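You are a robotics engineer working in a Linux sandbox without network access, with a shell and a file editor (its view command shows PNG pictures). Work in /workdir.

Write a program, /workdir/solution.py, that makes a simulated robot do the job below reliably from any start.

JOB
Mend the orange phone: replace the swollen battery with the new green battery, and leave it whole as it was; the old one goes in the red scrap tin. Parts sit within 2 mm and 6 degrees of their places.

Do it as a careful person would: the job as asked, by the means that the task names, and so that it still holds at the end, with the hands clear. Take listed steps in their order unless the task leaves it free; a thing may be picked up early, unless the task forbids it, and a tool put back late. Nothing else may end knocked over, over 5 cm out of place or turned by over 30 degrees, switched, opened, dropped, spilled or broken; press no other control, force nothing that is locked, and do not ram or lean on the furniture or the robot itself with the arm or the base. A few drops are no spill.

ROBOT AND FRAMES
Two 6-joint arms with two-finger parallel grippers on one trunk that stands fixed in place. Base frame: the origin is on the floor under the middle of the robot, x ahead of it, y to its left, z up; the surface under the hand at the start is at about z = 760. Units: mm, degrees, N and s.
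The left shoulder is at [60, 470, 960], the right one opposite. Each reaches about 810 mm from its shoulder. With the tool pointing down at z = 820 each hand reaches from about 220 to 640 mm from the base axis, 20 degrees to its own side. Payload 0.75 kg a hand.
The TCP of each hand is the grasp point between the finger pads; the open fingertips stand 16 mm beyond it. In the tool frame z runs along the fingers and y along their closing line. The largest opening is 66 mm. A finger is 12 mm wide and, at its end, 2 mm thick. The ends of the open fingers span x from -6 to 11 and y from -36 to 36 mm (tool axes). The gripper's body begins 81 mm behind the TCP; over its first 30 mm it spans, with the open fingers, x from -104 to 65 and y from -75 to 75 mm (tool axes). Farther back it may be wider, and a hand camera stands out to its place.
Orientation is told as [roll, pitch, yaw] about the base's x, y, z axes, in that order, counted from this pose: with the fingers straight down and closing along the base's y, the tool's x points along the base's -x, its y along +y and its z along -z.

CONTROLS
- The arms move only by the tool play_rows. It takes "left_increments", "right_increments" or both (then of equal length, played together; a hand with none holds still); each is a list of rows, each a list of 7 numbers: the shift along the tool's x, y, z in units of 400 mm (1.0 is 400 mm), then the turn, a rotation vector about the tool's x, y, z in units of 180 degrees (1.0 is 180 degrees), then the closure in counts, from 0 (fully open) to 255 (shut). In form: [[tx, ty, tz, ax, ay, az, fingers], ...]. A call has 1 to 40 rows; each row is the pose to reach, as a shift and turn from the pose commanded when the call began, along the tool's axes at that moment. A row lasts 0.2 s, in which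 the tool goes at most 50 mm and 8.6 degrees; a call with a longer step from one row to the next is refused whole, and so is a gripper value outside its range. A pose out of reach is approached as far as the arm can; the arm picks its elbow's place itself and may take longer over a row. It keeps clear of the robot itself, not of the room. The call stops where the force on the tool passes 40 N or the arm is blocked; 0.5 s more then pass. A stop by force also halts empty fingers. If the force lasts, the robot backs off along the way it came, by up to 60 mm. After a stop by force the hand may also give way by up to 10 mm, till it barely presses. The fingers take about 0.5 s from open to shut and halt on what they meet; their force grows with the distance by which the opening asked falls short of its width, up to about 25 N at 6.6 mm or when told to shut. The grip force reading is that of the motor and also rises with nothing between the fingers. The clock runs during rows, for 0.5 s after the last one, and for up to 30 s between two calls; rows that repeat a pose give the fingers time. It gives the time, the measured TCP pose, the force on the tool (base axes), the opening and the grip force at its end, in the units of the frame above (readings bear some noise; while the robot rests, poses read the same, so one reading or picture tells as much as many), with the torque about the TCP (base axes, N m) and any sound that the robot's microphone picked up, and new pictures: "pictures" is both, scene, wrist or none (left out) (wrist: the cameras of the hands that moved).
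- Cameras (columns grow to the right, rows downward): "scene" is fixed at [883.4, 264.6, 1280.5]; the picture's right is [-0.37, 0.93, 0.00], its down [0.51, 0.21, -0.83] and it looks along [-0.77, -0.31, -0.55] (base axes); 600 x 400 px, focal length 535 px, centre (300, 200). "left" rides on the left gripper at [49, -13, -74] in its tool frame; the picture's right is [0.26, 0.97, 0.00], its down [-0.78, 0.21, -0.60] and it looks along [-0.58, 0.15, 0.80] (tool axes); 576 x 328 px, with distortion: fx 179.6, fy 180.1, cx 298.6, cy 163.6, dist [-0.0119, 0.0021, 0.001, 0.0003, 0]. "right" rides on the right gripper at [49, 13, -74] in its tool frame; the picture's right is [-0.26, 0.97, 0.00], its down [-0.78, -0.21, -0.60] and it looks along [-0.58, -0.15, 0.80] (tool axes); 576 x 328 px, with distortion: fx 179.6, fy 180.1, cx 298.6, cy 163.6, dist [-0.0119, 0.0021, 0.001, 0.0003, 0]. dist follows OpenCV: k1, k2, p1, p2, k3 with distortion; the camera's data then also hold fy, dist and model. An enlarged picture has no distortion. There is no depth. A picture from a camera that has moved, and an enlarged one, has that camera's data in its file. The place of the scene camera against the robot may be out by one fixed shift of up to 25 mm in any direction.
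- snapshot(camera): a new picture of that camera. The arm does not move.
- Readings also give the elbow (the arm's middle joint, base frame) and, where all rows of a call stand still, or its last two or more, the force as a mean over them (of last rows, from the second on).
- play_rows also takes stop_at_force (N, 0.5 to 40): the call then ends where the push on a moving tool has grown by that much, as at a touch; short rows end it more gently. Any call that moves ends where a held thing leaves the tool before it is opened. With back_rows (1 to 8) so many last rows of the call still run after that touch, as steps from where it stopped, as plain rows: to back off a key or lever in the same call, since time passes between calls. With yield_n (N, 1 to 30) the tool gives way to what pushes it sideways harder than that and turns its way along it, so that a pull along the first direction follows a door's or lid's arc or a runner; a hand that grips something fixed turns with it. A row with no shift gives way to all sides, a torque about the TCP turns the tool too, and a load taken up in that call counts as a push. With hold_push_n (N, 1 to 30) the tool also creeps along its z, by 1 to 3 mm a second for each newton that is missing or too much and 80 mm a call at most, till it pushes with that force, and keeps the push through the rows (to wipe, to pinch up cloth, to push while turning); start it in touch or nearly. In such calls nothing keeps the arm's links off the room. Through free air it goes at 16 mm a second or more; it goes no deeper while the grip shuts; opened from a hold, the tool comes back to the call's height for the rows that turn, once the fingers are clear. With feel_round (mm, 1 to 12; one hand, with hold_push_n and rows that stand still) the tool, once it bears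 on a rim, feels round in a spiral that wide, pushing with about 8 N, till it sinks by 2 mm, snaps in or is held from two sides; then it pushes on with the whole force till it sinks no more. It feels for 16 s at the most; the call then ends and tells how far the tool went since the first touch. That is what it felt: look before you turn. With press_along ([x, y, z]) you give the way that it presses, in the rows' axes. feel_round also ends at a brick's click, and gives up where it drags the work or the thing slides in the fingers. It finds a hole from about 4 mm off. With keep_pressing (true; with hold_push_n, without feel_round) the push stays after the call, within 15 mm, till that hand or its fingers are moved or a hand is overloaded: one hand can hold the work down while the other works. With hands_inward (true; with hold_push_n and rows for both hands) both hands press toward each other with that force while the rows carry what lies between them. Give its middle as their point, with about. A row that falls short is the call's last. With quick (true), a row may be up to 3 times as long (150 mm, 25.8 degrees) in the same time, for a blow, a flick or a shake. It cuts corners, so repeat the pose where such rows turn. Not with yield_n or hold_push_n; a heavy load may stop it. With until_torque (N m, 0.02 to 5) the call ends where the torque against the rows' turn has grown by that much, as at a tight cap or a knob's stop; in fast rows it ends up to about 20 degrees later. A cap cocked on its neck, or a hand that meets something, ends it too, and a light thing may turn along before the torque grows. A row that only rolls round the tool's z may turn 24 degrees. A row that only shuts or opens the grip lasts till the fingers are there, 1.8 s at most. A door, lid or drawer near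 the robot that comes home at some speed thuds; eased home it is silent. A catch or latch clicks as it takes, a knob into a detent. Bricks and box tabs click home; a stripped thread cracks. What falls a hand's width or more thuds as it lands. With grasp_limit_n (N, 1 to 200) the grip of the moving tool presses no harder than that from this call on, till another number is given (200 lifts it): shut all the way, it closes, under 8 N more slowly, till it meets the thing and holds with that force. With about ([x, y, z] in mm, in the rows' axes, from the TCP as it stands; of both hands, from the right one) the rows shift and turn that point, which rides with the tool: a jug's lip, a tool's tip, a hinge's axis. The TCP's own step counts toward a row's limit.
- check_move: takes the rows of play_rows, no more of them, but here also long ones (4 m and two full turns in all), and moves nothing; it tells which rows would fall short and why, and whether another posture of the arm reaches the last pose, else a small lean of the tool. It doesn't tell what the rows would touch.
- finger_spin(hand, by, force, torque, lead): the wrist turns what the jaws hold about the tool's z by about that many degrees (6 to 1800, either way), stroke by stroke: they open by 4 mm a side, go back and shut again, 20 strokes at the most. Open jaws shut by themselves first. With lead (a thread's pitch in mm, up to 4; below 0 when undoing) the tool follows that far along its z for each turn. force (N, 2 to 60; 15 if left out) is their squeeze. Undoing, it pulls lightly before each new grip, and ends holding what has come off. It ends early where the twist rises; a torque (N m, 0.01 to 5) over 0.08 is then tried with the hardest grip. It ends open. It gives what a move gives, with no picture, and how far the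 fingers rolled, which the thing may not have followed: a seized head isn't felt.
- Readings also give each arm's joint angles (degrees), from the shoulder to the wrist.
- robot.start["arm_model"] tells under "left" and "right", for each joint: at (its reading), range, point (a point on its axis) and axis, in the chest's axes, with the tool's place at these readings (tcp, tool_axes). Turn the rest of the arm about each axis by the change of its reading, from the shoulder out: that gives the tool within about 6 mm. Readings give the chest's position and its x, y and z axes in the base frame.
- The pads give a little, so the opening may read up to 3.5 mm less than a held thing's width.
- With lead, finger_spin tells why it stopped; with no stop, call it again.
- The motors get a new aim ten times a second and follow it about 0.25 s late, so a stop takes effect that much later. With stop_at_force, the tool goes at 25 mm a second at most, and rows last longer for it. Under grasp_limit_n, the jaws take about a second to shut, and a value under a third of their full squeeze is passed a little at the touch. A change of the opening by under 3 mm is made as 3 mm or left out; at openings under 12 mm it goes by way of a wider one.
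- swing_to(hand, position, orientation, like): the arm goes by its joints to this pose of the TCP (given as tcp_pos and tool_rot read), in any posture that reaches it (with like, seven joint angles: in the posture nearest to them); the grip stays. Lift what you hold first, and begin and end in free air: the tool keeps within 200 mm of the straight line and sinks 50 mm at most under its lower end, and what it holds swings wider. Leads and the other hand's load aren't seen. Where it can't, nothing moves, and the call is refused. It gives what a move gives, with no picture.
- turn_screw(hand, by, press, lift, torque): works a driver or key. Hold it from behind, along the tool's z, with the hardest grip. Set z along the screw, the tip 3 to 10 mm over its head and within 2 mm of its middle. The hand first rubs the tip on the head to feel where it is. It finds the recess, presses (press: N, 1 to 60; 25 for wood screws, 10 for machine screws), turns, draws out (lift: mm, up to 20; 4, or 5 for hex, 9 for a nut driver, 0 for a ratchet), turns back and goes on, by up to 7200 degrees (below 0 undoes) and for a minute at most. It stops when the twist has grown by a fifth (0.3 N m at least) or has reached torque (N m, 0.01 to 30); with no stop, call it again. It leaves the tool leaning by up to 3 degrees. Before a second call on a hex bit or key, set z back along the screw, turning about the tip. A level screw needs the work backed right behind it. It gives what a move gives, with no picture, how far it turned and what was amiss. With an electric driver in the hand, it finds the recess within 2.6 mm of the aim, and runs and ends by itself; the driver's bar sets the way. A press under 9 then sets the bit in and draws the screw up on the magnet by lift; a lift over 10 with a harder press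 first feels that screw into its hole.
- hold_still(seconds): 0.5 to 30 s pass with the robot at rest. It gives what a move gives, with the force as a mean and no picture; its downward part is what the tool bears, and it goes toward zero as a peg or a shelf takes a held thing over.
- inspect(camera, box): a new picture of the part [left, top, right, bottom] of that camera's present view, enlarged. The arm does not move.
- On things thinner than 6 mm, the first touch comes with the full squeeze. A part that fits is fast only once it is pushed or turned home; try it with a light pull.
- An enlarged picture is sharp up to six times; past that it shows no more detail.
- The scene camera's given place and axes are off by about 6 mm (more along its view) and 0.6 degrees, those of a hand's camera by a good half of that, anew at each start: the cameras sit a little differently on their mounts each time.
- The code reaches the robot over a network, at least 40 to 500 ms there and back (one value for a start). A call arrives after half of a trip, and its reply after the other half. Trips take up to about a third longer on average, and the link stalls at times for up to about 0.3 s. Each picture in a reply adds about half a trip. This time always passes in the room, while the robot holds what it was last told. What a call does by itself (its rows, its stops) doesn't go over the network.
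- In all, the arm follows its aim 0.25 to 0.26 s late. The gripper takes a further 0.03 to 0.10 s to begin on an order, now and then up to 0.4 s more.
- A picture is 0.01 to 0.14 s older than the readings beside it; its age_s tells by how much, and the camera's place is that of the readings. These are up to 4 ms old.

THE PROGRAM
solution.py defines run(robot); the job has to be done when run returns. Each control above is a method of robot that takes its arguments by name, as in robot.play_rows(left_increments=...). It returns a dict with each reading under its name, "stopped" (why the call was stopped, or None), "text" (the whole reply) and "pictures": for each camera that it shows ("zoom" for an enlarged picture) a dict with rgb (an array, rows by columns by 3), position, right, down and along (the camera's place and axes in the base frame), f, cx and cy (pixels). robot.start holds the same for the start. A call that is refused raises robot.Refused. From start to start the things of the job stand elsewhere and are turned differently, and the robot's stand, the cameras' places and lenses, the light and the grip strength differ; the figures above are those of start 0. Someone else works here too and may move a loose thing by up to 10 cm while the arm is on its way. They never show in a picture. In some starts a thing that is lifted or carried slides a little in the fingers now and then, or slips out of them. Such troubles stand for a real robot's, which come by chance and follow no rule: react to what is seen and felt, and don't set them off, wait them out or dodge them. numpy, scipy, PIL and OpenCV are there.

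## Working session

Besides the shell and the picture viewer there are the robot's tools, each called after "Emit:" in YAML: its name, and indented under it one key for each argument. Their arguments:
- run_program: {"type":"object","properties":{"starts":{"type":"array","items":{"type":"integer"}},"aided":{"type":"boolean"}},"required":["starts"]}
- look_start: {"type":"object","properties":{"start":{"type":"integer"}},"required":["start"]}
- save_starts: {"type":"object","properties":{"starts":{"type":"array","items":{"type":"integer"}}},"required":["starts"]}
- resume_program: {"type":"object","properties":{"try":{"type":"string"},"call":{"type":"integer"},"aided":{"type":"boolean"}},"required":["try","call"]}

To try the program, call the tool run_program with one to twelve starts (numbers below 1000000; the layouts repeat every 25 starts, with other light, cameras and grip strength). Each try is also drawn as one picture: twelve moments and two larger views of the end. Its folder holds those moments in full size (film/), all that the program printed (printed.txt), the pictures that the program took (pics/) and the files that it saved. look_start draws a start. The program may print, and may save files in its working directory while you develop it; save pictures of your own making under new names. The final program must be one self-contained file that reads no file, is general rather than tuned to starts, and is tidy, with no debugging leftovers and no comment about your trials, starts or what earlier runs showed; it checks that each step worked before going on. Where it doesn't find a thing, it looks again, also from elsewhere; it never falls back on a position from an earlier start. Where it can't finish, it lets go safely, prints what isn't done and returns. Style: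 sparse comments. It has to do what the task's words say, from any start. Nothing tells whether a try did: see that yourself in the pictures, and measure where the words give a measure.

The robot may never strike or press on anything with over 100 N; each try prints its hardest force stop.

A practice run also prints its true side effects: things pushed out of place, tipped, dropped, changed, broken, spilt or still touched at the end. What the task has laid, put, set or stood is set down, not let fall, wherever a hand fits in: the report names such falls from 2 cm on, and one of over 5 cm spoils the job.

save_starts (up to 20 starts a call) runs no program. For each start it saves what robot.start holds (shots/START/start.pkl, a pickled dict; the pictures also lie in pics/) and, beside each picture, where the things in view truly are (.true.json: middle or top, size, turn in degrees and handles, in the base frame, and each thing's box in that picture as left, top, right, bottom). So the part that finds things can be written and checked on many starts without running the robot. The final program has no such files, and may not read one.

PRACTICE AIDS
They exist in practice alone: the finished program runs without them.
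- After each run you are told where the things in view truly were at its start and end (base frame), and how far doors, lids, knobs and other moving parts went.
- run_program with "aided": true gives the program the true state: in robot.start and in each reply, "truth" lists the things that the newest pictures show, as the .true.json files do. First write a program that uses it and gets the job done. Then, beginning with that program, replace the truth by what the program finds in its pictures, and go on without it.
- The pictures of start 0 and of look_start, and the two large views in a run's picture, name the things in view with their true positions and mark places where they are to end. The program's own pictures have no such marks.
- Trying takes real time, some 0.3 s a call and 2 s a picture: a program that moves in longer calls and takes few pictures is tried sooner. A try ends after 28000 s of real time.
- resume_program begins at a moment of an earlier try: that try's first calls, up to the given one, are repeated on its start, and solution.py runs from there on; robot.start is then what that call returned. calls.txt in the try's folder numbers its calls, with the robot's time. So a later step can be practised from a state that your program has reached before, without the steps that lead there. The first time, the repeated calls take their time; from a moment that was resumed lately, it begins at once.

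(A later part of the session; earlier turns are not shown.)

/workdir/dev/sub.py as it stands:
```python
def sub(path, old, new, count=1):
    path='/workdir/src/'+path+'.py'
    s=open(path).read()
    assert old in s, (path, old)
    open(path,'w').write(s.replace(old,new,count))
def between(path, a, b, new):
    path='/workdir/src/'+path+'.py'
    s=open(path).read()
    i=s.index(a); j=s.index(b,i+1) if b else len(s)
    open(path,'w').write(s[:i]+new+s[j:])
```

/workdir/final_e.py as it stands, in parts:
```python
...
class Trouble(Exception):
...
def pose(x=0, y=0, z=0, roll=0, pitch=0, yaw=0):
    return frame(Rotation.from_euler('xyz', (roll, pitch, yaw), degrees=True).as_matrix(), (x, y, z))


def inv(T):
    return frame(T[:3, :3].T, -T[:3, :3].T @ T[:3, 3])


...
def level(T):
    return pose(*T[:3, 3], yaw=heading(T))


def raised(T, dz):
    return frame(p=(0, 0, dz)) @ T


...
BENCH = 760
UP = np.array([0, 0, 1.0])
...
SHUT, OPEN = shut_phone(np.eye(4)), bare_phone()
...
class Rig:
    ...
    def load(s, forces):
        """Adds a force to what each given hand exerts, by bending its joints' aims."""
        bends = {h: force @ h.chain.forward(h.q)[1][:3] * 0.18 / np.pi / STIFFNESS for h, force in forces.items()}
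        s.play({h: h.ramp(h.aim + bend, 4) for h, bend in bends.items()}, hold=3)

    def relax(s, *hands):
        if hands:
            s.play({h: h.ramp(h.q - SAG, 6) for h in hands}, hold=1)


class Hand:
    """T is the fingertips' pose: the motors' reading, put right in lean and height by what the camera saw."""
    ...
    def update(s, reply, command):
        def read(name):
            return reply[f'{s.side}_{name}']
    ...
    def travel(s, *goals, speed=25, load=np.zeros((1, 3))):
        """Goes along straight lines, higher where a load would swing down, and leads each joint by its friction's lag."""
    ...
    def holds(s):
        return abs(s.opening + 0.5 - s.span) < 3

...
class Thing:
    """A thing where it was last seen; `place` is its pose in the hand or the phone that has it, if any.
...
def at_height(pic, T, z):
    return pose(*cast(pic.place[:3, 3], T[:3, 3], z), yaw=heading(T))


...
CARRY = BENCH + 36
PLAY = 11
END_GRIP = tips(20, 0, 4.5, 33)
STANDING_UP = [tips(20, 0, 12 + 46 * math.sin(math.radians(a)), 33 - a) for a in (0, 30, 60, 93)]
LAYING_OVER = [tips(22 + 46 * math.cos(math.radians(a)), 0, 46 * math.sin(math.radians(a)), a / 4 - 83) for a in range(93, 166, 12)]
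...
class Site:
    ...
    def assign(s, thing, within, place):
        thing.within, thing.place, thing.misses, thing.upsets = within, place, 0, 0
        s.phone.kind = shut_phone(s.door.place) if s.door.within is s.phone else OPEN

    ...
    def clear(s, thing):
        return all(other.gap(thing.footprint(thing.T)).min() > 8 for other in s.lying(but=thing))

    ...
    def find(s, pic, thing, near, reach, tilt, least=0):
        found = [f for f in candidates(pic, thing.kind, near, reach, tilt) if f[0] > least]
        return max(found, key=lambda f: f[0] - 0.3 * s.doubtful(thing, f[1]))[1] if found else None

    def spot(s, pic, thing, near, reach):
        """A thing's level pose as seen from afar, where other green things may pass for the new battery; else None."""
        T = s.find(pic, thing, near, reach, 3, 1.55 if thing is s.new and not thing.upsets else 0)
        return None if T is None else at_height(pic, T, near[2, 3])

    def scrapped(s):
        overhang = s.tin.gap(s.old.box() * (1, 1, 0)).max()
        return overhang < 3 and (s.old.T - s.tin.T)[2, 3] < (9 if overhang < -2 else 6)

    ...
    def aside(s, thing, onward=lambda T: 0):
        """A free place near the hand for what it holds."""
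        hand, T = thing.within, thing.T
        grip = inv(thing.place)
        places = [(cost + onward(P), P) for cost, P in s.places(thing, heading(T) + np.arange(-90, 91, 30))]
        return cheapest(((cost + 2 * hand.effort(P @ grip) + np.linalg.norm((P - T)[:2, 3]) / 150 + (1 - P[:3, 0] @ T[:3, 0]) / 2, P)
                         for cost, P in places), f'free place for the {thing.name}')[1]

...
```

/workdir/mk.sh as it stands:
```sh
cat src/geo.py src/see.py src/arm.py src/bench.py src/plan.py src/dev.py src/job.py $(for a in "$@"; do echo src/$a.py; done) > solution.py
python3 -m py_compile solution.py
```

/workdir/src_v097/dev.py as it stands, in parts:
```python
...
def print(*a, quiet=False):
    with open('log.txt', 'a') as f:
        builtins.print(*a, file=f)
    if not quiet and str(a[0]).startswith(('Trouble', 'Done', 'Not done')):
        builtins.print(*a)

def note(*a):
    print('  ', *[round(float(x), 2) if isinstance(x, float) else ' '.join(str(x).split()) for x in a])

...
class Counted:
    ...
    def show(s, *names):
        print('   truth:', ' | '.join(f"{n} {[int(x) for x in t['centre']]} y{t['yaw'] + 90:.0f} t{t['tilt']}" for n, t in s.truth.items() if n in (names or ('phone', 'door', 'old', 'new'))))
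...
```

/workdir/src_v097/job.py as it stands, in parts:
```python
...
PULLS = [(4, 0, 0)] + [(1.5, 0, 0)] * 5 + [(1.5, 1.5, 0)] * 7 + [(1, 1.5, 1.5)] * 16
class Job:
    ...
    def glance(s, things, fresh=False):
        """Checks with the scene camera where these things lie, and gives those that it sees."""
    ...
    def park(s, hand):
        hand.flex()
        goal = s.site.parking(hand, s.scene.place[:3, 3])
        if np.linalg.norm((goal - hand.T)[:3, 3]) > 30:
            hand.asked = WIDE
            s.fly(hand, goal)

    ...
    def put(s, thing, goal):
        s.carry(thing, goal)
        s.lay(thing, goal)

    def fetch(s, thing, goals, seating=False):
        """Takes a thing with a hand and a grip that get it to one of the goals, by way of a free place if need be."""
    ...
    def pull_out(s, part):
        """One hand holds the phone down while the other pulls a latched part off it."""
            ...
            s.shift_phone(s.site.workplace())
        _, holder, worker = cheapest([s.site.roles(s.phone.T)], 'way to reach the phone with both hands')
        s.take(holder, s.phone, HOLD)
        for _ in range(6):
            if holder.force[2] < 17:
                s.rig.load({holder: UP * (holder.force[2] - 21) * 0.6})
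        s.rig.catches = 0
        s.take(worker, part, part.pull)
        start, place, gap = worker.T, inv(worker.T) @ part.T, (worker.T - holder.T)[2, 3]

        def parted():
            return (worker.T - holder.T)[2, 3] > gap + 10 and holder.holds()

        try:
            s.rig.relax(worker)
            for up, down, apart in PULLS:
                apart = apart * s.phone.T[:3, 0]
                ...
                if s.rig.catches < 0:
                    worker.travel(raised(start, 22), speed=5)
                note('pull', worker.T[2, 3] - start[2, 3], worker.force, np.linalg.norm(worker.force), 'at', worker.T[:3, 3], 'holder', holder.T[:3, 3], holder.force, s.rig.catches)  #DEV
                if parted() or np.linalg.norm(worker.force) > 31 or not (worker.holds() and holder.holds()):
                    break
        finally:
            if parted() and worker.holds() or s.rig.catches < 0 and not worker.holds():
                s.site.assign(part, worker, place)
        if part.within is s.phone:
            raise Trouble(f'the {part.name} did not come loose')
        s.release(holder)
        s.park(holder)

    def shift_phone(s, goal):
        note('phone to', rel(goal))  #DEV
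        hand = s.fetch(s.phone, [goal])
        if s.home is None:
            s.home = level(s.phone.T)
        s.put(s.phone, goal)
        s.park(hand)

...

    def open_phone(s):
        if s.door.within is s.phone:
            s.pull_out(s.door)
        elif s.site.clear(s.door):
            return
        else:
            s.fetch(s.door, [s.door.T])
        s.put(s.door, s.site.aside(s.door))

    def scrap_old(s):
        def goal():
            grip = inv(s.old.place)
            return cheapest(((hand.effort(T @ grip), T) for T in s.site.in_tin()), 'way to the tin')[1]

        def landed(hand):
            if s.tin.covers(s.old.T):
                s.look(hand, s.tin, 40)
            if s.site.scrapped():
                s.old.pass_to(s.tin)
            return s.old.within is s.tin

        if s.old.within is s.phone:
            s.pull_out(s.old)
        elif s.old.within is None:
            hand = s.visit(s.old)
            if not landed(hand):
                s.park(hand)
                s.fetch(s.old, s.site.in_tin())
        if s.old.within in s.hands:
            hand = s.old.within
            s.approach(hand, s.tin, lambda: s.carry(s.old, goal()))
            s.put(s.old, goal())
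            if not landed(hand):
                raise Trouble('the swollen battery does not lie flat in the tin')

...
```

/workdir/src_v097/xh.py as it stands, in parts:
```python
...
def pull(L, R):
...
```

```bash
cd /workdir
python3 - <<'E'
exec(open('/workdir/dev/sub.py').read())
between('job','''        start, place, gap = worker.T''','''        if part.within is s.phone:
            raise Trouble(f'the {part.name} did not come loose')''','''        s.pull(holder, worker, part)
''')
sub('job','''    def shift_phone(s, goal):''','''    def pull(s, holder, worker, part):
        """Pulls harder step by step, first up and then also lengthwise; no higher once the phone itself levers up."""
        start, place, gap = worker.T, inv(worker.T) @ part.T, (worker.T - holder.T)[2, 3]

        def risen(height):
            return (worker.T - holder.T)[2, 3] > gap + height

        def taut():
            return s.rig.catches >= 0 and worker.force[2] < -8

        def parted():
            return risen(10) and not taut() and holder.holds()

        try:
            s.rig.relax(worker)
            for up, down, apart in PULLS:
                up, down, apart = up * (not (taut() and risen(6))), down * (holder.force[2] < 25.5), apart * s.phone.T[:3, 0]
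                s.rig.load({worker: up * UP - apart, holder: apart - down * UP})
                if s.rig.catches < 0:
                    worker.travel(raised(start, 22), speed=5)
                note('pull', worker.T[2, 3] - start[2, 3], worker.force, np.linalg.norm(worker.force), 'at', worker.T[:3, 3], 'holder', holder.T[:3, 3], holder.force, s.rig.catches)  #DEV
                if parted() or np.linalg.norm(worker.force) > 31 or not (worker.holds() and holder.holds()):
                    break
        finally:
            if parted() and worker.holds() or s.rig.catches < 0 and not worker.holds():
                s.site.assign(part, worker, place)

    def shift_phone(s, goal):''')
between('job','    def open_phone(s):','    def scrap_old(s):','''    def open_phone(s):
        if s.door.within is s.phone:
            s.pull_out(s.door)
        elif not s.site.clear(s.door):
            s.fetch(s.door, [s.door.T])
        hand, place = s.door.within, level(s.phone.T)
        if hand:
            s.put(s.door, s.site.aside(s.door))
            s.park(hand)
        if not s.glance([s.phone]) and s.site.still_shut(s.scene):
            s.home = place if s.home is None else s.home
            raise Trouble('the phone came along with its door')

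''')
sub('plan','PLAY = 11\n','PLAY = 11\nSURE = 1.55\n')
sub('plan','1.55 if thing is s.new','SURE if thing is s.new')
sub('plan','''    def scrapped(s):''','''    def still_shut(s, pic):
        """Tells whether the whole phone lies where its door was laid, and if so takes note of that."""
        T = s.find(pic, Thing('phone', SHUT), at_height(pic, s.door.T, BENCH), 130, 3, SURE)
        if T is not None:
            s.phone.T = at_height(pic, T, BENCH)
            s.assign(s.door, s.phone, s.door.seat)
        return T is not None

    def scrapped(s):''')
E
sed -n '/def pull_out/,/def pull(/p' src/job.py
cat > src/x21.py <<'E'


def run(robot):
    now = robot.start
    robot = Counted(robot)
    robot.start = pickle.load(open('/workdir/shots/254/start.pkl', 'rb'))
    job = Job(robot)
    worker, holder = job.hands
    for h in job.hands:
        h.update(now, None)
        h.asked, h.span = 0, 48
    job.phone.T = pose(334, 55, BENCH, yaw=-81)
    job.rig.relax = lambda *h: None
    job.pull(holder, worker, job.door)
    print('door within', job.door.within, job.rig.catches)
    for cam in ('left', 'right', 'scene'):
        robot.snapshot(camera=cam)
    robot.show()
E
sh mk.sh x21
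```

```text
    def pull_out(s, part):
        """One hand holds the phone down while the other pulls a latched part off it."""
        if s.site.roles(s.phone.T)[0] + s.site.hindrance(s.phone, s.phone.T, HOLD) > 2.5 or not s.site.clear(s.phone):
            s.shift_phone(s.site.workplace())
        _, holder, worker = cheapest([s.site.roles(s.phone.T)], 'way to reach the phone with both hands')
        s.take(holder, s.phone, HOLD)
        for _ in range(6):
            if holder.force[2] < 17:
                s.rig.load({holder: UP * (holder.force[2] - 21) * 0.6})
        s.rig.catches = 0
        s.take(worker, part, part.pull)
        s.pull(holder, worker, part)
        if part.within is s.phone:
            raise Trouble(f'the {part.name} did not come loose')
        s.release(holder)
        s.park(holder)

    def pull(s, holder, worker, part):
```

Emit:
save_starts:
  starts: [254]

```text
shots/254: start.pkl, pics/000_scene.true.json, pics/000_right.true.json, pics/000_left.true.json
```

Emit:
resume_program:
  try: "098_start254"
  call: 88
  aided: true

```text
start 254: the program ran to its end; ended at 119 s after 12 calls; force stops 0; side effects: rp phone is still touched; rp cover is still touched; picture: runs/103_start254/film.png
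truly, at the start (base frame, mm): orange phone middle [425.0, 42.0, 767.0], turned -72.0 degrees; new green battery middle [408.0, -69.0, 779.0], turned -75.0 degrees; orange battery door middle [410.0, 37.0, 772.0], turned -72.0 degrees; red scrap tin top [464.0, 205.0, 764.0], turned -100.0 degrees; battery rest middle [408.0, -69.0, 768.0], turned -75.0 degrees; red scrap tin middle [464.0, 205.0, 771.0], turned -100.0 degrees; cross-head screwdriver middle [612.0, -130.0, 765.0], turned -2.0 degrees; star screwdriver middle [612.0, -102.0, 765.0], turned 1.0 degrees; flat screwdriver middle [612.0, -74.0, 765.0], turned 4.0 degrees; cleaning brush middle [620.0, -195.0, 768.0], turned 0.0 degrees; plastic pry tool middle [610.0, -35.0, 762.0], turned 2.0 degrees; scrap circuit board middle [613.0, 155.0, 765.0], turned -87.0 degrees; scrap tray middle [610.0, 210.0, 775.0], turned -87.0 degrees; scrap circuit board middle [610.0, 211.0, 765.0], turned -87.0 degrees; scrap circuit board middle [607.0, 267.0, 765.0], turned -87.0 degrees; small steel dish middle [650.0, -275.0, 774.0], turned -90.0 degrees
truly, at the end (base frame, mm): orange phone middle [333.0, 54.0, 767.0], turned -173.0 degrees; new green battery middle [408.0, -69.0, 779.0], turned -75.0 degrees; orange battery door middle [338.0, 62.0, 787.0], turned -173.0 degrees; red scrap tin top [464.0, 205.0, 764.0], turned -100.0 degrees; battery rest middle [408.0, -69.0, 768.0], turned -75.0 degrees; red scrap tin middle [464.0, 205.0, 771.0], turned -100.0 degrees; scrap circuit board middle [613.0, 155.0, 765.0], turned -87.0 degrees; scrap tray middle [610.0, 210.0, 775.0], turned -87.0 degrees; scrap circuit board middle [610.0, 211.0, 765.0], turned -87.0 degrees; scrap circuit board middle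 [607.0, 267.0, 765.0], turned -87.0 degrees
```

```bash
cd /workdir && cat $(ls -d runs/* | tail -1)/log.txt | sed 's/ q \[.*open/ open/' | cut -c1-170
```

```text
   pull 0.28 [ 0.3 -0.7 -0.5] 0.94 at [335.7 58.4 778.8] holder [343.4 24.3 770.1] [ 2.7 5.5 19.3] 0
   pull 1.98 [-0.4 0.8 -1.2] 1.47 at [335.9 58.2 780.5] holder [343.5 24.3 770.1] [ 2.9 5.4 19.3] 0
   pull 2.08 [-1.4 1.9 -2.6] 3.48 at [336. 58.1 780.6] holder [343.5 24.2 770.1] [ 2.5 4.7 19. ] 0
   pull 2.68 [-2.2 4.2 -2.7] 5.49 at [336.2 58.1 781.2] holder [343.5 24.2 770.1] [ 2.4 4. 19.7] 0
   pull 2.78 [-3.2 5.1 -2.8] 6.62 at [336.3 58.1 781.3] holder [343.4 24.2 770.1] [ 2.3 3.7 20.1] 0
   pull 2.9 [-2.9 4.6 -2.8] 6.15 at [336.3 58. 781.4] holder [343.5 24.1 770.1] [ 1.5 2.6 21.3] 0
   pull 3.1 [-3.7 5.2 -4. ] 7.52 at [336.4 57.8 781.6] holder [343.5 23.8 770.1] [ 2.2 4.7 22.8] 0
   pull 3.2 [-4.1 5.8 -4.1] 8.22 at [336.4 57.7 781.7] holder [343.4 23.5 770. ] [ 1.1 3.4 20.3] 0
   pull 15.54 [-0.7 2.2 -2.4] 3.38 at [343.5 50.7 794.1] holder [343.5 23.3 770. ] [ 2. 5.2 27.4] 0
door within <<run_path>.Hand object at 0x7f26a0836120> 0
   truth: phone [333, 54, 767] y-83 t0 | new [408, -69, 779] y15 t0 | door [338, 62, 787] y-83 t2
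```

```bash
cd /workdir && python3 - <<'E'
exec(open('/workdir/dev/sub.py').read())
sub('x21','lambda *h: None',"lambda *h: setattr(worker, 'lift', 9.5)\n    print([l for l in now['text'].split('\\n') if l.startswith(('heard', 'left_tcp', 'left_ft'))])")
sub('x21',"    robot.show()","    robot.inspect(camera='scene', box=[220, 180, 400, 300])\n    job.rig.relax = lambda *h: None\n    robot.show()")
E
sh mk.sh x21
```

```text
(no output)
```

Emit:
resume_program:
  try: "098_start254"
  call: 90
  aided: true

```text
start 254: the program crashed; ended at 150 s after 28 calls; force stops 1, the hardest at 45 N; side effects: rp phone is still touched; rp cover is still touched; picture: runs/104_start254/film.png
truly, at the start (base frame, mm): orange phone middle [425.0, 42.0, 767.0], turned -72.0 degrees; new green battery middle [408.0, -69.0, 779.0], turned -75.0 degrees; orange battery door middle [410.0, 37.0, 772.0], turned -72.0 degrees; red scrap tin top [464.0, 205.0, 764.0], turned -100.0 degrees; battery rest middle [408.0, -69.0, 768.0], turned -75.0 degrees; red scrap tin middle [464.0, 205.0, 771.0], turned -100.0 degrees; cross-head screwdriver middle [612.0, -130.0, 765.0], turned -2.0 degrees; star screwdriver middle [612.0, -102.0, 765.0], turned 1.0 degrees; flat screwdriver middle [612.0, -74.0, 765.0], turned 4.0 degrees; cleaning brush middle [620.0, -195.0, 768.0], turned 0.0 degrees; plastic pry tool middle [610.0, -35.0, 762.0], turned 2.0 degrees; scrap circuit board middle [613.0, 155.0, 765.0], turned -87.0 degrees; scrap tray middle [610.0, 210.0, 775.0], turned -87.0 degrees; scrap circuit board middle [610.0, 211.0, 765.0], turned -87.0 degrees; scrap circuit board middle [607.0, 267.0, 765.0], turned -87.0 degrees; small steel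 dish middle [650.0, -275.0, 774.0], turned -90.0 degrees
truly, at the end (base frame, mm): orange phone middle [327.0, 57.0, 775.0], turned -173.0 degrees; new green battery middle [408.0, -69.0, 779.0], turned -75.0 degrees; orange battery door middle [325.0, 71.0, 782.0], turned -173.0 degrees; red scrap tin top [464.0, 205.0, 764.0], turned -100.0 degrees; battery rest middle [408.0, -69.0, 768.0], turned -75.0 degrees; red scrap tin middle [464.0, 205.0, 771.0], turned -100.0 degrees; scrap circuit board middle [613.0, 155.0, 765.0], turned -87.0 degrees; scrap tray middle [610.0, 210.0, 775.0], turned -87.0 degrees; scrap circuit board middle [610.0, 211.0, 765.0], turned -87.0 degrees; scrap circuit board middle [607.0, 267.0, 765.0], turned -87.0 degrees
Traceback (most recent call last):
  File "solution.py", line 1799, in run
    job.pull(holder, worker, job.door)
    ~~~~~~~~^^^^^^^^^^^^^^^^^^^^^^^^^^
  File "solution.py", line 1517, in pull
    s.rig.load({worker: up * UP - apart, holder: apart - down * UP})
    ~~~~~~~~~~^^^^^^^^^^^^^^^^^^^^^^^^^^^^^^^^^^^^^^^^^^^^^^^^^^^^^^
  File "solution.py", line 557, in load
    s.play({h: h.ramp(h.aim + bend, 4) for h, bend in bends.items()}, hold=3)
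    ~~~~~~^^^^^^^^^^^^^^^^^^^^^^^^^^^^^^^^^^^^^^^^^^^^^^^^^^^^^^^^^^^^^^^^^^^
  File "solution.py", line 552, in play
    raise Trouble(reply['stopped'] or 'a pose was out of reach')
<run_path>.Trouble: stopped in row 2 (right hand): the force on the tool passed its limit at 45 N (the readings are from after the stop); the commanded pose is now the measured one
```

```bash
cd /workdir && cat $(ls -d runs/* | tail -1)/log.txt | sed 's/ q \[.*open/ open/' | cut -c1-170
```

```text
['left_tcp_pos: [328.2, 71.0, 801.2]', 'left_ft_force: [3.2, -6.7, -17.7]', 'heard: snap']
   pull 9.9 [ 2.8 -7.3 -17. ] 18.7 at [329.5 60.6 798.1] holder [338.2 27.8 772.2] [-0.3 4.6 23.8] 0
   pull 10.0 [ 2.7 -6.6 -16.8] 18.29 at [329.5 60.7 798.2] holder [338.2 27.8 772.2] [ 0.1 5.1 23.4] 0
   pull 10.0 [ 2.4 -6.6 -16.5] 17.94 at [329.5 60.7 798.2] holder [338.2 27.9 772.2] [ 0.2 5.2 23.4] 0
   pull 10.1 [ 2.3 -6.3 -16.4] 17.73 at [329.3 60.4 798.3] holder [338.1 27.9 772.2] [ 0.3 5.1 23.6] 0
   pull 10.2 [ 2.4 -6.4 -16.2] 17.58 at [329.3 60.4 798.4] holder [338.1 27.9 772.2] [ 0. 5. 23.4] 0
   pull 10.2 [ 2.4 -6.3 -16.2] 17.5 at [329.3 60.4 798.4] holder [338.1 27.9 772.2] [ 0.3 5. 23.3] 0
   pull 10.3 [ 2. -6.6 -16.5] 17.86 at [329.3 60.4 798.5] holder [338.1 27.9 772.2] [ 0.3 4.7 23.2] 0
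   pull 10.3 [ 1.9 -6.5 -16.1] 17.49 at [329.2 60.3 798.5] holder [338. 27.9 772.2] [ 0.5 5.1 25.1] 0
   pull 10.5 [ 1.5 -6. -15.6] 16.77 at [329.1 60.3 798.7] holder [338. 27.9 772.2] [ 1.4 5.6 25. ] 0
   pull 10.5 [ 2.4 -7.3 -16.5] 18.22 at [329.1 60.3 798.7] holder [337.9 27.9 772.2] [ 1. 6.2 30.1] 0
   pull 10.6 [ 1.8 -6.4 -16.4] 17.72 at [329.1 60.3 798.8] holder [337.9 27.9 772.2] [ 0.5 5.7 30.8] 0
   pull 10.6 [ 2.1 -6.5 -16.2] 17.56 at [329.1 60.3 798.8] holder [337.9 27.9 772.2] [ 0.4 5.3 31. ] 0
   pull 10.6 [ 1.9 -5.9 -16. ] 17.14 at [329.1 60.3 798.8] holder [337.9 27.9 772.2] [ 0.1 4.9 30.6] 0
   pull 10.6 [ 2.8 -6.7 -15.2] 16.88 at [329. 60.2 798.8] holder [337.9 27.8 772.1] [ 0.1 5.6 29.6] 0
   pull 10.6 [ 2.7 -9.9 -15.7] 18.77 at [329. 60.2 798.8] holder [337.8 27.7 771.9] [-0.9 8.9 27. ] 0
   pull 10.72 [ 2.6 -9.1 -15.3] 17.97 at [329.1 60. 799. ] holder [337.8 27.5 771.9] [ 0.3 9.5 26.8] 0
   pull 10.82 [ 3. -13. -15.6] 20.54 at [329.1 60. 799.1] holder [337.8 27.2 771.6] [ 0.2 13.5 27.4] 0
   pull 10.82 [ 3.4 -13.3 -15.3] 20.58 at [329. 59.9 799.1] holder [337.8 26.9 771.3] [-0.7 12.4 28.5] 0
   pull 10.7 [ 2.9 -15.8 -16.3] 22.85 at [329. 60.2 798.9] holder [337.6 26.4 770.8] [-1. 15.7 27.4] 0
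   pull 10.7 [ 3. -13.8 -15.9] 21.32 at [329. 60.1 798.9] holder [337.7 26.4 770.8] [-1.6 13. 26.6] 0
   pull 10.6 [ 3.5 -17. -16. ] 23.6 at [329. 60.2 798.8] holder [337.7 26.5 770.6] [-2.6 16.3 27.3] 0
   pull 10.62 [ 5.2 -17.9 -15.4] 24.18 at [329. 60.2 798.9] holder [337.7 26.4 770.6] [-2.1 16.2 27. ] 0
   pull 11.18 [ 3.2 -18.5 -14.7] 23.82 at [328.8 61.3 799.4] holder [337.7 26. 770.2] [-2.5 20.5 25.7] 0
   pull 11.18 [ 4.2 -19.3 -14.4] 24.4 at [328.8 61.3 799.4] holder [337.8 26.1 770.2] [-3.6 20.2 26.1] 0
   pull 11.18 [ 4.3 -20. -14.7] 25.19 at [328.9 61.4 799.4] holder [337.9 26. 770.2] [-2.7 20. 25.9] 0
   pull 11.33 [ 3.7 -19.4 -13.2] 23.74 at [328.4 62.3 799.6] holder [337.9 25.9 770. ] [-2.4 22.4 24.8] 0
   pull 11.33 [ 4.3 -21.6 -14.3] 26.28 at [328.5 62.5 799.6] holder [338.1 25.3 769.9] [-2.3 23.8 30.4] 0
#28 t150.3 left at [328.8  62.  800. ] lag [0.  0.  9.5] F [ 1.5 -2.5  1.4] open 46.9 ['stopped in row 2 (right hand): the force on the tool passed its limit at 45 N (the
#28 t150.3 right at [337.9  25.3 770.5] lag [0. 0. 0.] F [-0.1 -1.1  3.2] open 47.2 ['stopped in row 2 (right hand): the force on the tool passed its limit at 45 N (the r
```

```bash
cd /workdir && python3 - <<'E'
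exec(open('/workdir/dev/sub.py').read())
between('job','    def pull(s, holder, worker, part):','    def shift_phone(s, goal):','''    def pull(s, holder, worker, part):
        """Pulls harder step by step, first up and then also lengthwise. A part that rises but still drags has the phone on it."""
        start, place, gap = worker.T, inv(worker.T) @ part.T, (worker.T - holder.T)[2, 3]

        def risen():
            return (worker.T - holder.T)[2, 3] > gap + 10

        try:
            s.rig.relax(worker)
            for up, down, apart in PULLS:
                apart = apart * s.phone.T[:3, 0]
                s.rig.load({worker: up * UP - apart, holder: apart - down * UP * (holder.force[2] < 25.5)})
                note('pull', worker.T[2, 3] - start[2, 3], worker.force, np.linalg.norm(worker.force), 'at', worker.T[:3, 3], 'holder', holder.T[:3, 3], holder.force, s.rig.catches)  #DEV
                strained = np.linalg.norm(worker.force) > 31 or np.linalg.norm(holder.force) > 35
                if s.rig.catches < 0 or risen() or strained or not (worker.holds() and holder.holds()):
                    break
            if s.rig.catches < 0:
                worker.travel(raised(start, 22), speed=5)
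                note('lifted', worker.T[2, 3] - start[2, 3], worker.force, s.rig.catches)  #DEV
        finally:
            popped = s.rig.catches < 0
            free = risen() and holder.holds() and (popped or worker.force[2] > -8)
            if free if worker.holds() else popped:
                s.site.assign(part, worker, place)
        if part.within is s.phone:
            if worker.holds():
                worker.travel(start, speed=5)
            raise Trouble(f'the {part.name} did not come loose')

''')
sub('job','''        s.pull(holder, worker, part)
        if part.within is s.phone:
            raise Trouble(f'the {part.name} did not come loose')
''','''        s.pull(holder, worker, part)
''')
E
sh mk.sh
```

```text
(no output)
```

Emit:
run_program:
  starts: [254,182,135]
  aided: true

```text
start 254: the program ran to its end; ended at 361 s after 303 calls; force stops 0; side effects: none; picture: runs/105_start254/film.png
truly, at the start (base frame, mm): orange phone middle [425.0, 42.0, 767.0], turned -72.0 degrees; new green battery middle [408.0, -69.0, 779.0], turned -75.0 degrees; orange battery door middle [410.0, 37.0, 772.0], turned -72.0 degrees; red scrap tin top [464.0, 205.0, 764.0], turned -100.0 degrees; battery rest middle [408.0, -69.0, 768.0], turned -75.0 degrees; red scrap tin middle [464.0, 205.0, 771.0], turned -100.0 degrees; cross-head screwdriver middle [612.0, -130.0, 765.0], turned -2.0 degrees; star screwdriver middle [612.0, -102.0, 765.0], turned 1.0 degrees; flat screwdriver middle [612.0, -74.0, 765.0], turned 4.0 degrees; cleaning brush middle [620.0, -195.0, 768.0], turned 0.0 degrees; plastic pry tool middle [610.0, -35.0, 762.0], turned 2.0 degrees; scrap circuit board middle [613.0, 155.0, 765.0], turned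 -87.0 degrees; scrap tray middle [610.0, 210.0, 775.0], turned -87.0 degrees; scrap circuit board middle [610.0, 211.0, 765.0], turned -87.0 degrees; scrap circuit board middle [607.0, 267.0, 765.0], turned -87.0 degrees; small steel dish middle [650.0, -275.0, 774.0], turned -90.0 degrees
truly, at the end (base frame, mm): orange phone middle [428.0, 39.0, 767.0], turned -72.0 degrees; orange battery door middle [414.0, 34.0, 772.0], turned -71.0 degrees; swollen battery middle [467.0, 206.0, 767.0], turned 111.0 degrees; red scrap tin top [464.0, 205.0, 764.0], turned -100.0 degrees; red scrap tin middle [464.0, 205.0, 771.0], turned -100.0 degrees; battery rest middle [408.0, -69.0, 768.0], turned -75.0 degrees; scrap circuit board middle [607.0, 267.0, 765.0], turned -87.0 degrees; cross-head screwdriver middle [612.0, -130.0, 765.0], turned -2.0 degrees; cleaning brush middle [620.0, -195.0, 768.0], turned 0.0 degrees; scrap tray middle [610.0, 210.0, 775.0], turned -87.0 degrees; scrap circuit board middle [610.0, 211.0, 765.0], turned -87.0 degrees; star screwdriver middle [612.0, -102.0, 765.0], turned 1.0 degrees; scrap circuit board middle [613.0, 155.0, 765.0], turned -87.0 degrees; small steel dish middle [650.0, -275.0, 774.0], turned -90.0 degrees; black test lead middle [660.0, -382.0, 765.0]
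truly, parts that move: kitchen scale tare button slides from 0 (shut) to 2 (open) mm: -0 at the start, -0 to -0 on the way, -0 at the end
Done.

start 182: the program ran to its end; ended at 414 s after 287 calls; force stops 0; side effects: none; picture: runs/105_start182/film.png
truly, at the start (base frame, mm): orange phone middle [330.0, 47.0, 767.0], turned -75.0 degrees; new green battery middle [466.0, -98.0, 779.0], turned -114.0 degrees; orange battery door middle [315.0, 43.0, 772.0], turned -75.0 degrees; red scrap tin top [469.0, 219.0, 764.0], turned -84.0 degrees; battery rest middle [466.0, -98.0, 768.0], turned -114.0 degrees; red scrap tin middle [469.0, 219.0, 771.0], turned -84.0 degrees; flat screwdriver middle [612.0, -74.0, 765.0], turned 4.0 degrees; star screwdriver middle [612.0, -102.0, 765.0], turned 1.0 degrees; cross-head screwdriver middle [612.0, -130.0, 765.0], turned -2.0 degrees; plastic pry tool middle [610.0, -35.0, 762.0], turned 2.0 degrees; cleaning brush middle [620.0, -195.0, 768.0], turned 0.0 degrees; scrap circuit board middle [613.0, 155.0, 765.0], turned -87.0 degrees; scrap tray middle [610.0, 210.0, 775.0], turned -87.0 degrees; scrap circuit board middle [610.0, 211.0, 765.0], turned -87.0 degrees; scrap circuit board middle [607.0, 267.0, 765.0], turned -87.0 degrees
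truly, at the end (base frame, mm): orange phone middle [332.0, 45.0, 767.0], turned -75.0 degrees; orange battery door middle [318.0, 41.0, 771.0], turned -74.0 degrees; swollen battery middle [468.0, 217.0, 767.0], turned 127.0 degrees; red scrap tin top [469.0, 219.0, 764.0], turned -84.0 degrees; red scrap tin middle [469.0, 219.0, 771.0], turned -84.0 degrees; battery rest middle [466.0, -98.0, 768.0], turned -114.0 degrees; scrap circuit board middle [607.0, 267.0, 765.0], turned -87.0 degrees; scrap tray middle [610.0, 210.0, 775.0], turned -87.0 degrees; scrap circuit board middle [610.0, 211.0, 765.0], turned -87.0 degrees; cleaning brush middle [620.0, -195.0, 768.0], turned 0.0 degrees; cross-head screwdriver middle [612.0, -130.0, 765.0], turned -2.0 degrees; black test lead plug middle [595.0, -474.0, 797.0], turned -90.0 degrees; scrap circuit board middle [613.0, 155.0, 765.0], turned -87.0 degrees; star screwdriver middle [612.0, -102.0, 765.0], turned 1.0 degrees; small steel dish middle [650.0, -275.0, 774.0], turned -90.0 degrees; flat screwdriver middle [612.0, -74.0, 765.0], turned 4.0 degrees
Done.

start 135: the program ran to its end; ended at 1642 s after 1435 calls; force stops 0; side effects: none; picture: runs/105_start135/film.png
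truly, at the start (base frame, mm): orange phone middle [422.0, 70.0, 767.0], turned -136.0 degrees; new green battery middle [393.0, -68.0, 779.0], turned -70.0 degrees; orange battery door middle [411.0, 81.0, 772.0], turned -136.0 degrees; red scrap tin top [433.0, 219.0, 764.0], turned -81.0 degrees; red scrap tin middle [433.0, 219.0, 771.0], turned -81.0 degrees; battery rest middle [393.0, -68.0, 768.0], turned -70.0 degrees; scrap tray middle [610.0, 210.0, 775.0], turned -87.0 degrees; scrap circuit board middle [610.0, 211.0, 765.0], turned -87.0 degrees; scrap circuit board middle [607.0, 267.0, 765.0], turned -87.0 degrees; flat screwdriver middle [612.0, -74.0, 765.0], turned 4.0 degrees; star screwdriver middle [612.0, -102.0, 765.0], turned 1.0 degrees; scrap circuit board middle [613.0, 155.0, 765.0], turned -87.0 degrees; cross-head screwdriver middle [612.0, -130.0, 765.0], turned -2.0 degrees; plastic pry tool middle [610.0, -35.0, 762.0], turned 2.0 degrees; cleaning brush middle [620.0, -195.0, 768.0], turned 0.0 degrees; small steel dish middle [650.0, -275.0, 774.0], turned -90.0 degrees
truly, at the end (base frame, mm): orange phone middle [396.0, 15.0, 767.0], turned -170.0 degrees; orange battery door middle [396.0, 19.0, 775.0], turned 10.0 degrees; swollen battery middle [440.0, 217.0, 767.0], turned 100.0 degrees; red scrap tin top [433.0, 219.0, 764.0], turned -81.0 degrees; red scrap tin middle [433.0, 219.0, 771.0], turned -81.0 degrees; battery rest middle [395.0, -75.0, 768.0], turned -78.0 degrees; scrap tray middle [610.0, 210.0, 775.0], turned -87.0 degrees; scrap circuit board middle [610.0, 211.0, 765.0], turned -87.0 degrees; scrap circuit board middle [607.0, 267.0, 765.0], turned -87.0 degrees; scrap circuit board middle [613.0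, 155.0, 765.0], turned -87.0 degrees; cleaning brush middle [620.0, -195.0, 768.0], turned 0.0 degrees; cross-head screwdriver middle [612.0, -130.0, 765.0], turned -2.0 degrees; black test lead plug middle [595.0, -474.0, 797.0], turned -90.0 degrees; star screwdriver middle [612.0, -102.0, 765.0], turned 1.0 degrees; small steel dish middle [650.0, -275.0, 774.0], turned -90.0 degrees; red test lead plug middle [595.0, -506.0, 797.0], turned -90.0 degrees
truly, parts that move: kitchen scale tare button slides from 0 (shut) to 2 (open) mm: -0 at the start, -0 to -0 on the way, -0 at the end; multimeter dial turns from 0 (shut) to 100 (open) degrees: 0 at the start, 0 to 0 on the way, 0 at the end
Trouble: stopped in row 6 (left hand): the held thing left the tool; the commanded pose is now the measured one
Trouble: the left hand cannot reach there
Trouble: the door lies elsewhere
Trouble: the door was not heard to snap in
Trouble: the door was not heard to snap in
Trouble: stopped in row 4 (left hand): the held thing left the tool; the commanded pose is now the measured one
Trouble: the door was not heard to snap in
Trouble: the door was not heard to snap in
Trouble: the door was not heard to snap in
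Trouble: the door was not heard to snap in
Trouble: the door was not heard to snap in
Trouble: the door was not heard to snap in
Trouble: the door was not heard to snap in
Trouble: the door was not heard to snap in
Trouble: the door was not heard to snap in
Trouble: the door is not in its seat
Trouble: stopped in row 4 (left hand): the held thing left the tool; the commanded pose is now the measured one
Trouble: the door lies elsewhere
Not done: refit the door, put the phone back
```

```bash
cd /workdir && for d in $(ls -d runs/* | tail -3); do echo == $d; grep "^   pull\|lifted\|Trouble\|CHECK" $d/log.txt | cut -c1-130 | tail -22; done
```

```text
== runs/105_start135
   pull 1.58 [-0.6 1.2 -1.4] 1.94 at [347.7 61.8 767.7] holder [346.8 21.9 763.1] [ 1.6 1.5 19.6] -1
   lifted 23.5 [-0.3 -0.8 -2. ] -1
CHECKPOINT stepfitbattery 151
CHECKPOINT steprefitdoor 203
Trouble: stopped in row 6 (left hand): the held thing left the tool; the commanded pose is now the measured one
Trouble: the left hand cannot reach there
Trouble: the door lies elsewhere
Trouble: the door was not heard to snap in
Trouble: the door was not heard to snap in
Trouble: stopped in row 4 (left hand): the held thing left the tool; the commanded pose is now the measured one
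Trouble: the door was not heard to snap in
Trouble: the door was not heard to snap in
Trouble: the door was not heard to snap in
Trouble: the door was not heard to snap in
Trouble: the door was not heard to snap in
Trouble: the door was not heard to snap in
Trouble: the door was not heard to snap in
Trouble: the door was not heard to snap in
Trouble: the door was not heard to snap in
Trouble: the door is not in its seat
Trouble: stopped in row 4 (left hand): the held thing left the tool; the commanded pose is now the measured one
Trouble: the door lies elsewhere
== runs/105_start182
CHECKPOINT stepfindthings 0
CHECKPOINT steptakedoor 15
   pull 1.62 [-1. 1.9 -2. ] 2.94 at [332.7 33.1 771.6] holder [332.6 -1.9 763.2] [ 1.7 3.6 18. ] -1
   lifted 26.65 [ 0.7 -0.7 -2.3] -1
CHECKPOINT stepputtin 112
   pull 2.17 [-1.2 1.6 -2. ] 2.81 at [331.3 35.8 770.5] holder [330.5 -1.4 761.5] [ 1.7 2.6 19.6] -1
   lifted 24.38 [ 0. -0.1 -2. ] -1
CHECKPOINT stepfitbattery 166
CHECKPOINT steprefitdoor 216
CHECKPOINT stepputback 258
== runs/105_start254
CHECKPOINT stepfindthings 0
CHECKPOINT steptakedoor 15
   pull 0.3 [-1. -0.4 -4.9] 4.97 at [336.9 55.4 770.4] holder [345.2 22.9 762.7] [ 0.6 1.7 18.9] 0
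   pull 0.38 [ 0. -0.3 -8.2] 8.18 at [336.8 55.3 770.5] holder [345.2 22.9 762.7] [-0.3 0.7 20.3] 0
   pull 0.56 [ -1.4 0.3 -10.9] 10.95 at [336.7 55.4 770.7] holder [345.2 22.9 762.8] [ 0.2 0.8 21.2] 0
   pull 2.52 [-2.8 4.3 -2.5] 5.71 at [337.8 54. 772.7] holder [345.5 22.5 762.6] [-0.5 -0.1 21.6] -1
   lifted 26.63 [ 0.7 -1.3 -3.1] -1
CHECKPOINT stepputtin 103
   pull 1.9 [-1.5 1.3 -1.6] 2.58 at [335.4 54.1 769.6] holder [345. 20.1 762. ] [ 0.3 2.2 19.6] -1
   lifted 27.28 [ 0.7 -0.8 -1.9] -1
CHECKPOINT stepfitbattery 169
CHECKPOINT steprefitdoor 223
CHECKPOINT stepputback 268
```

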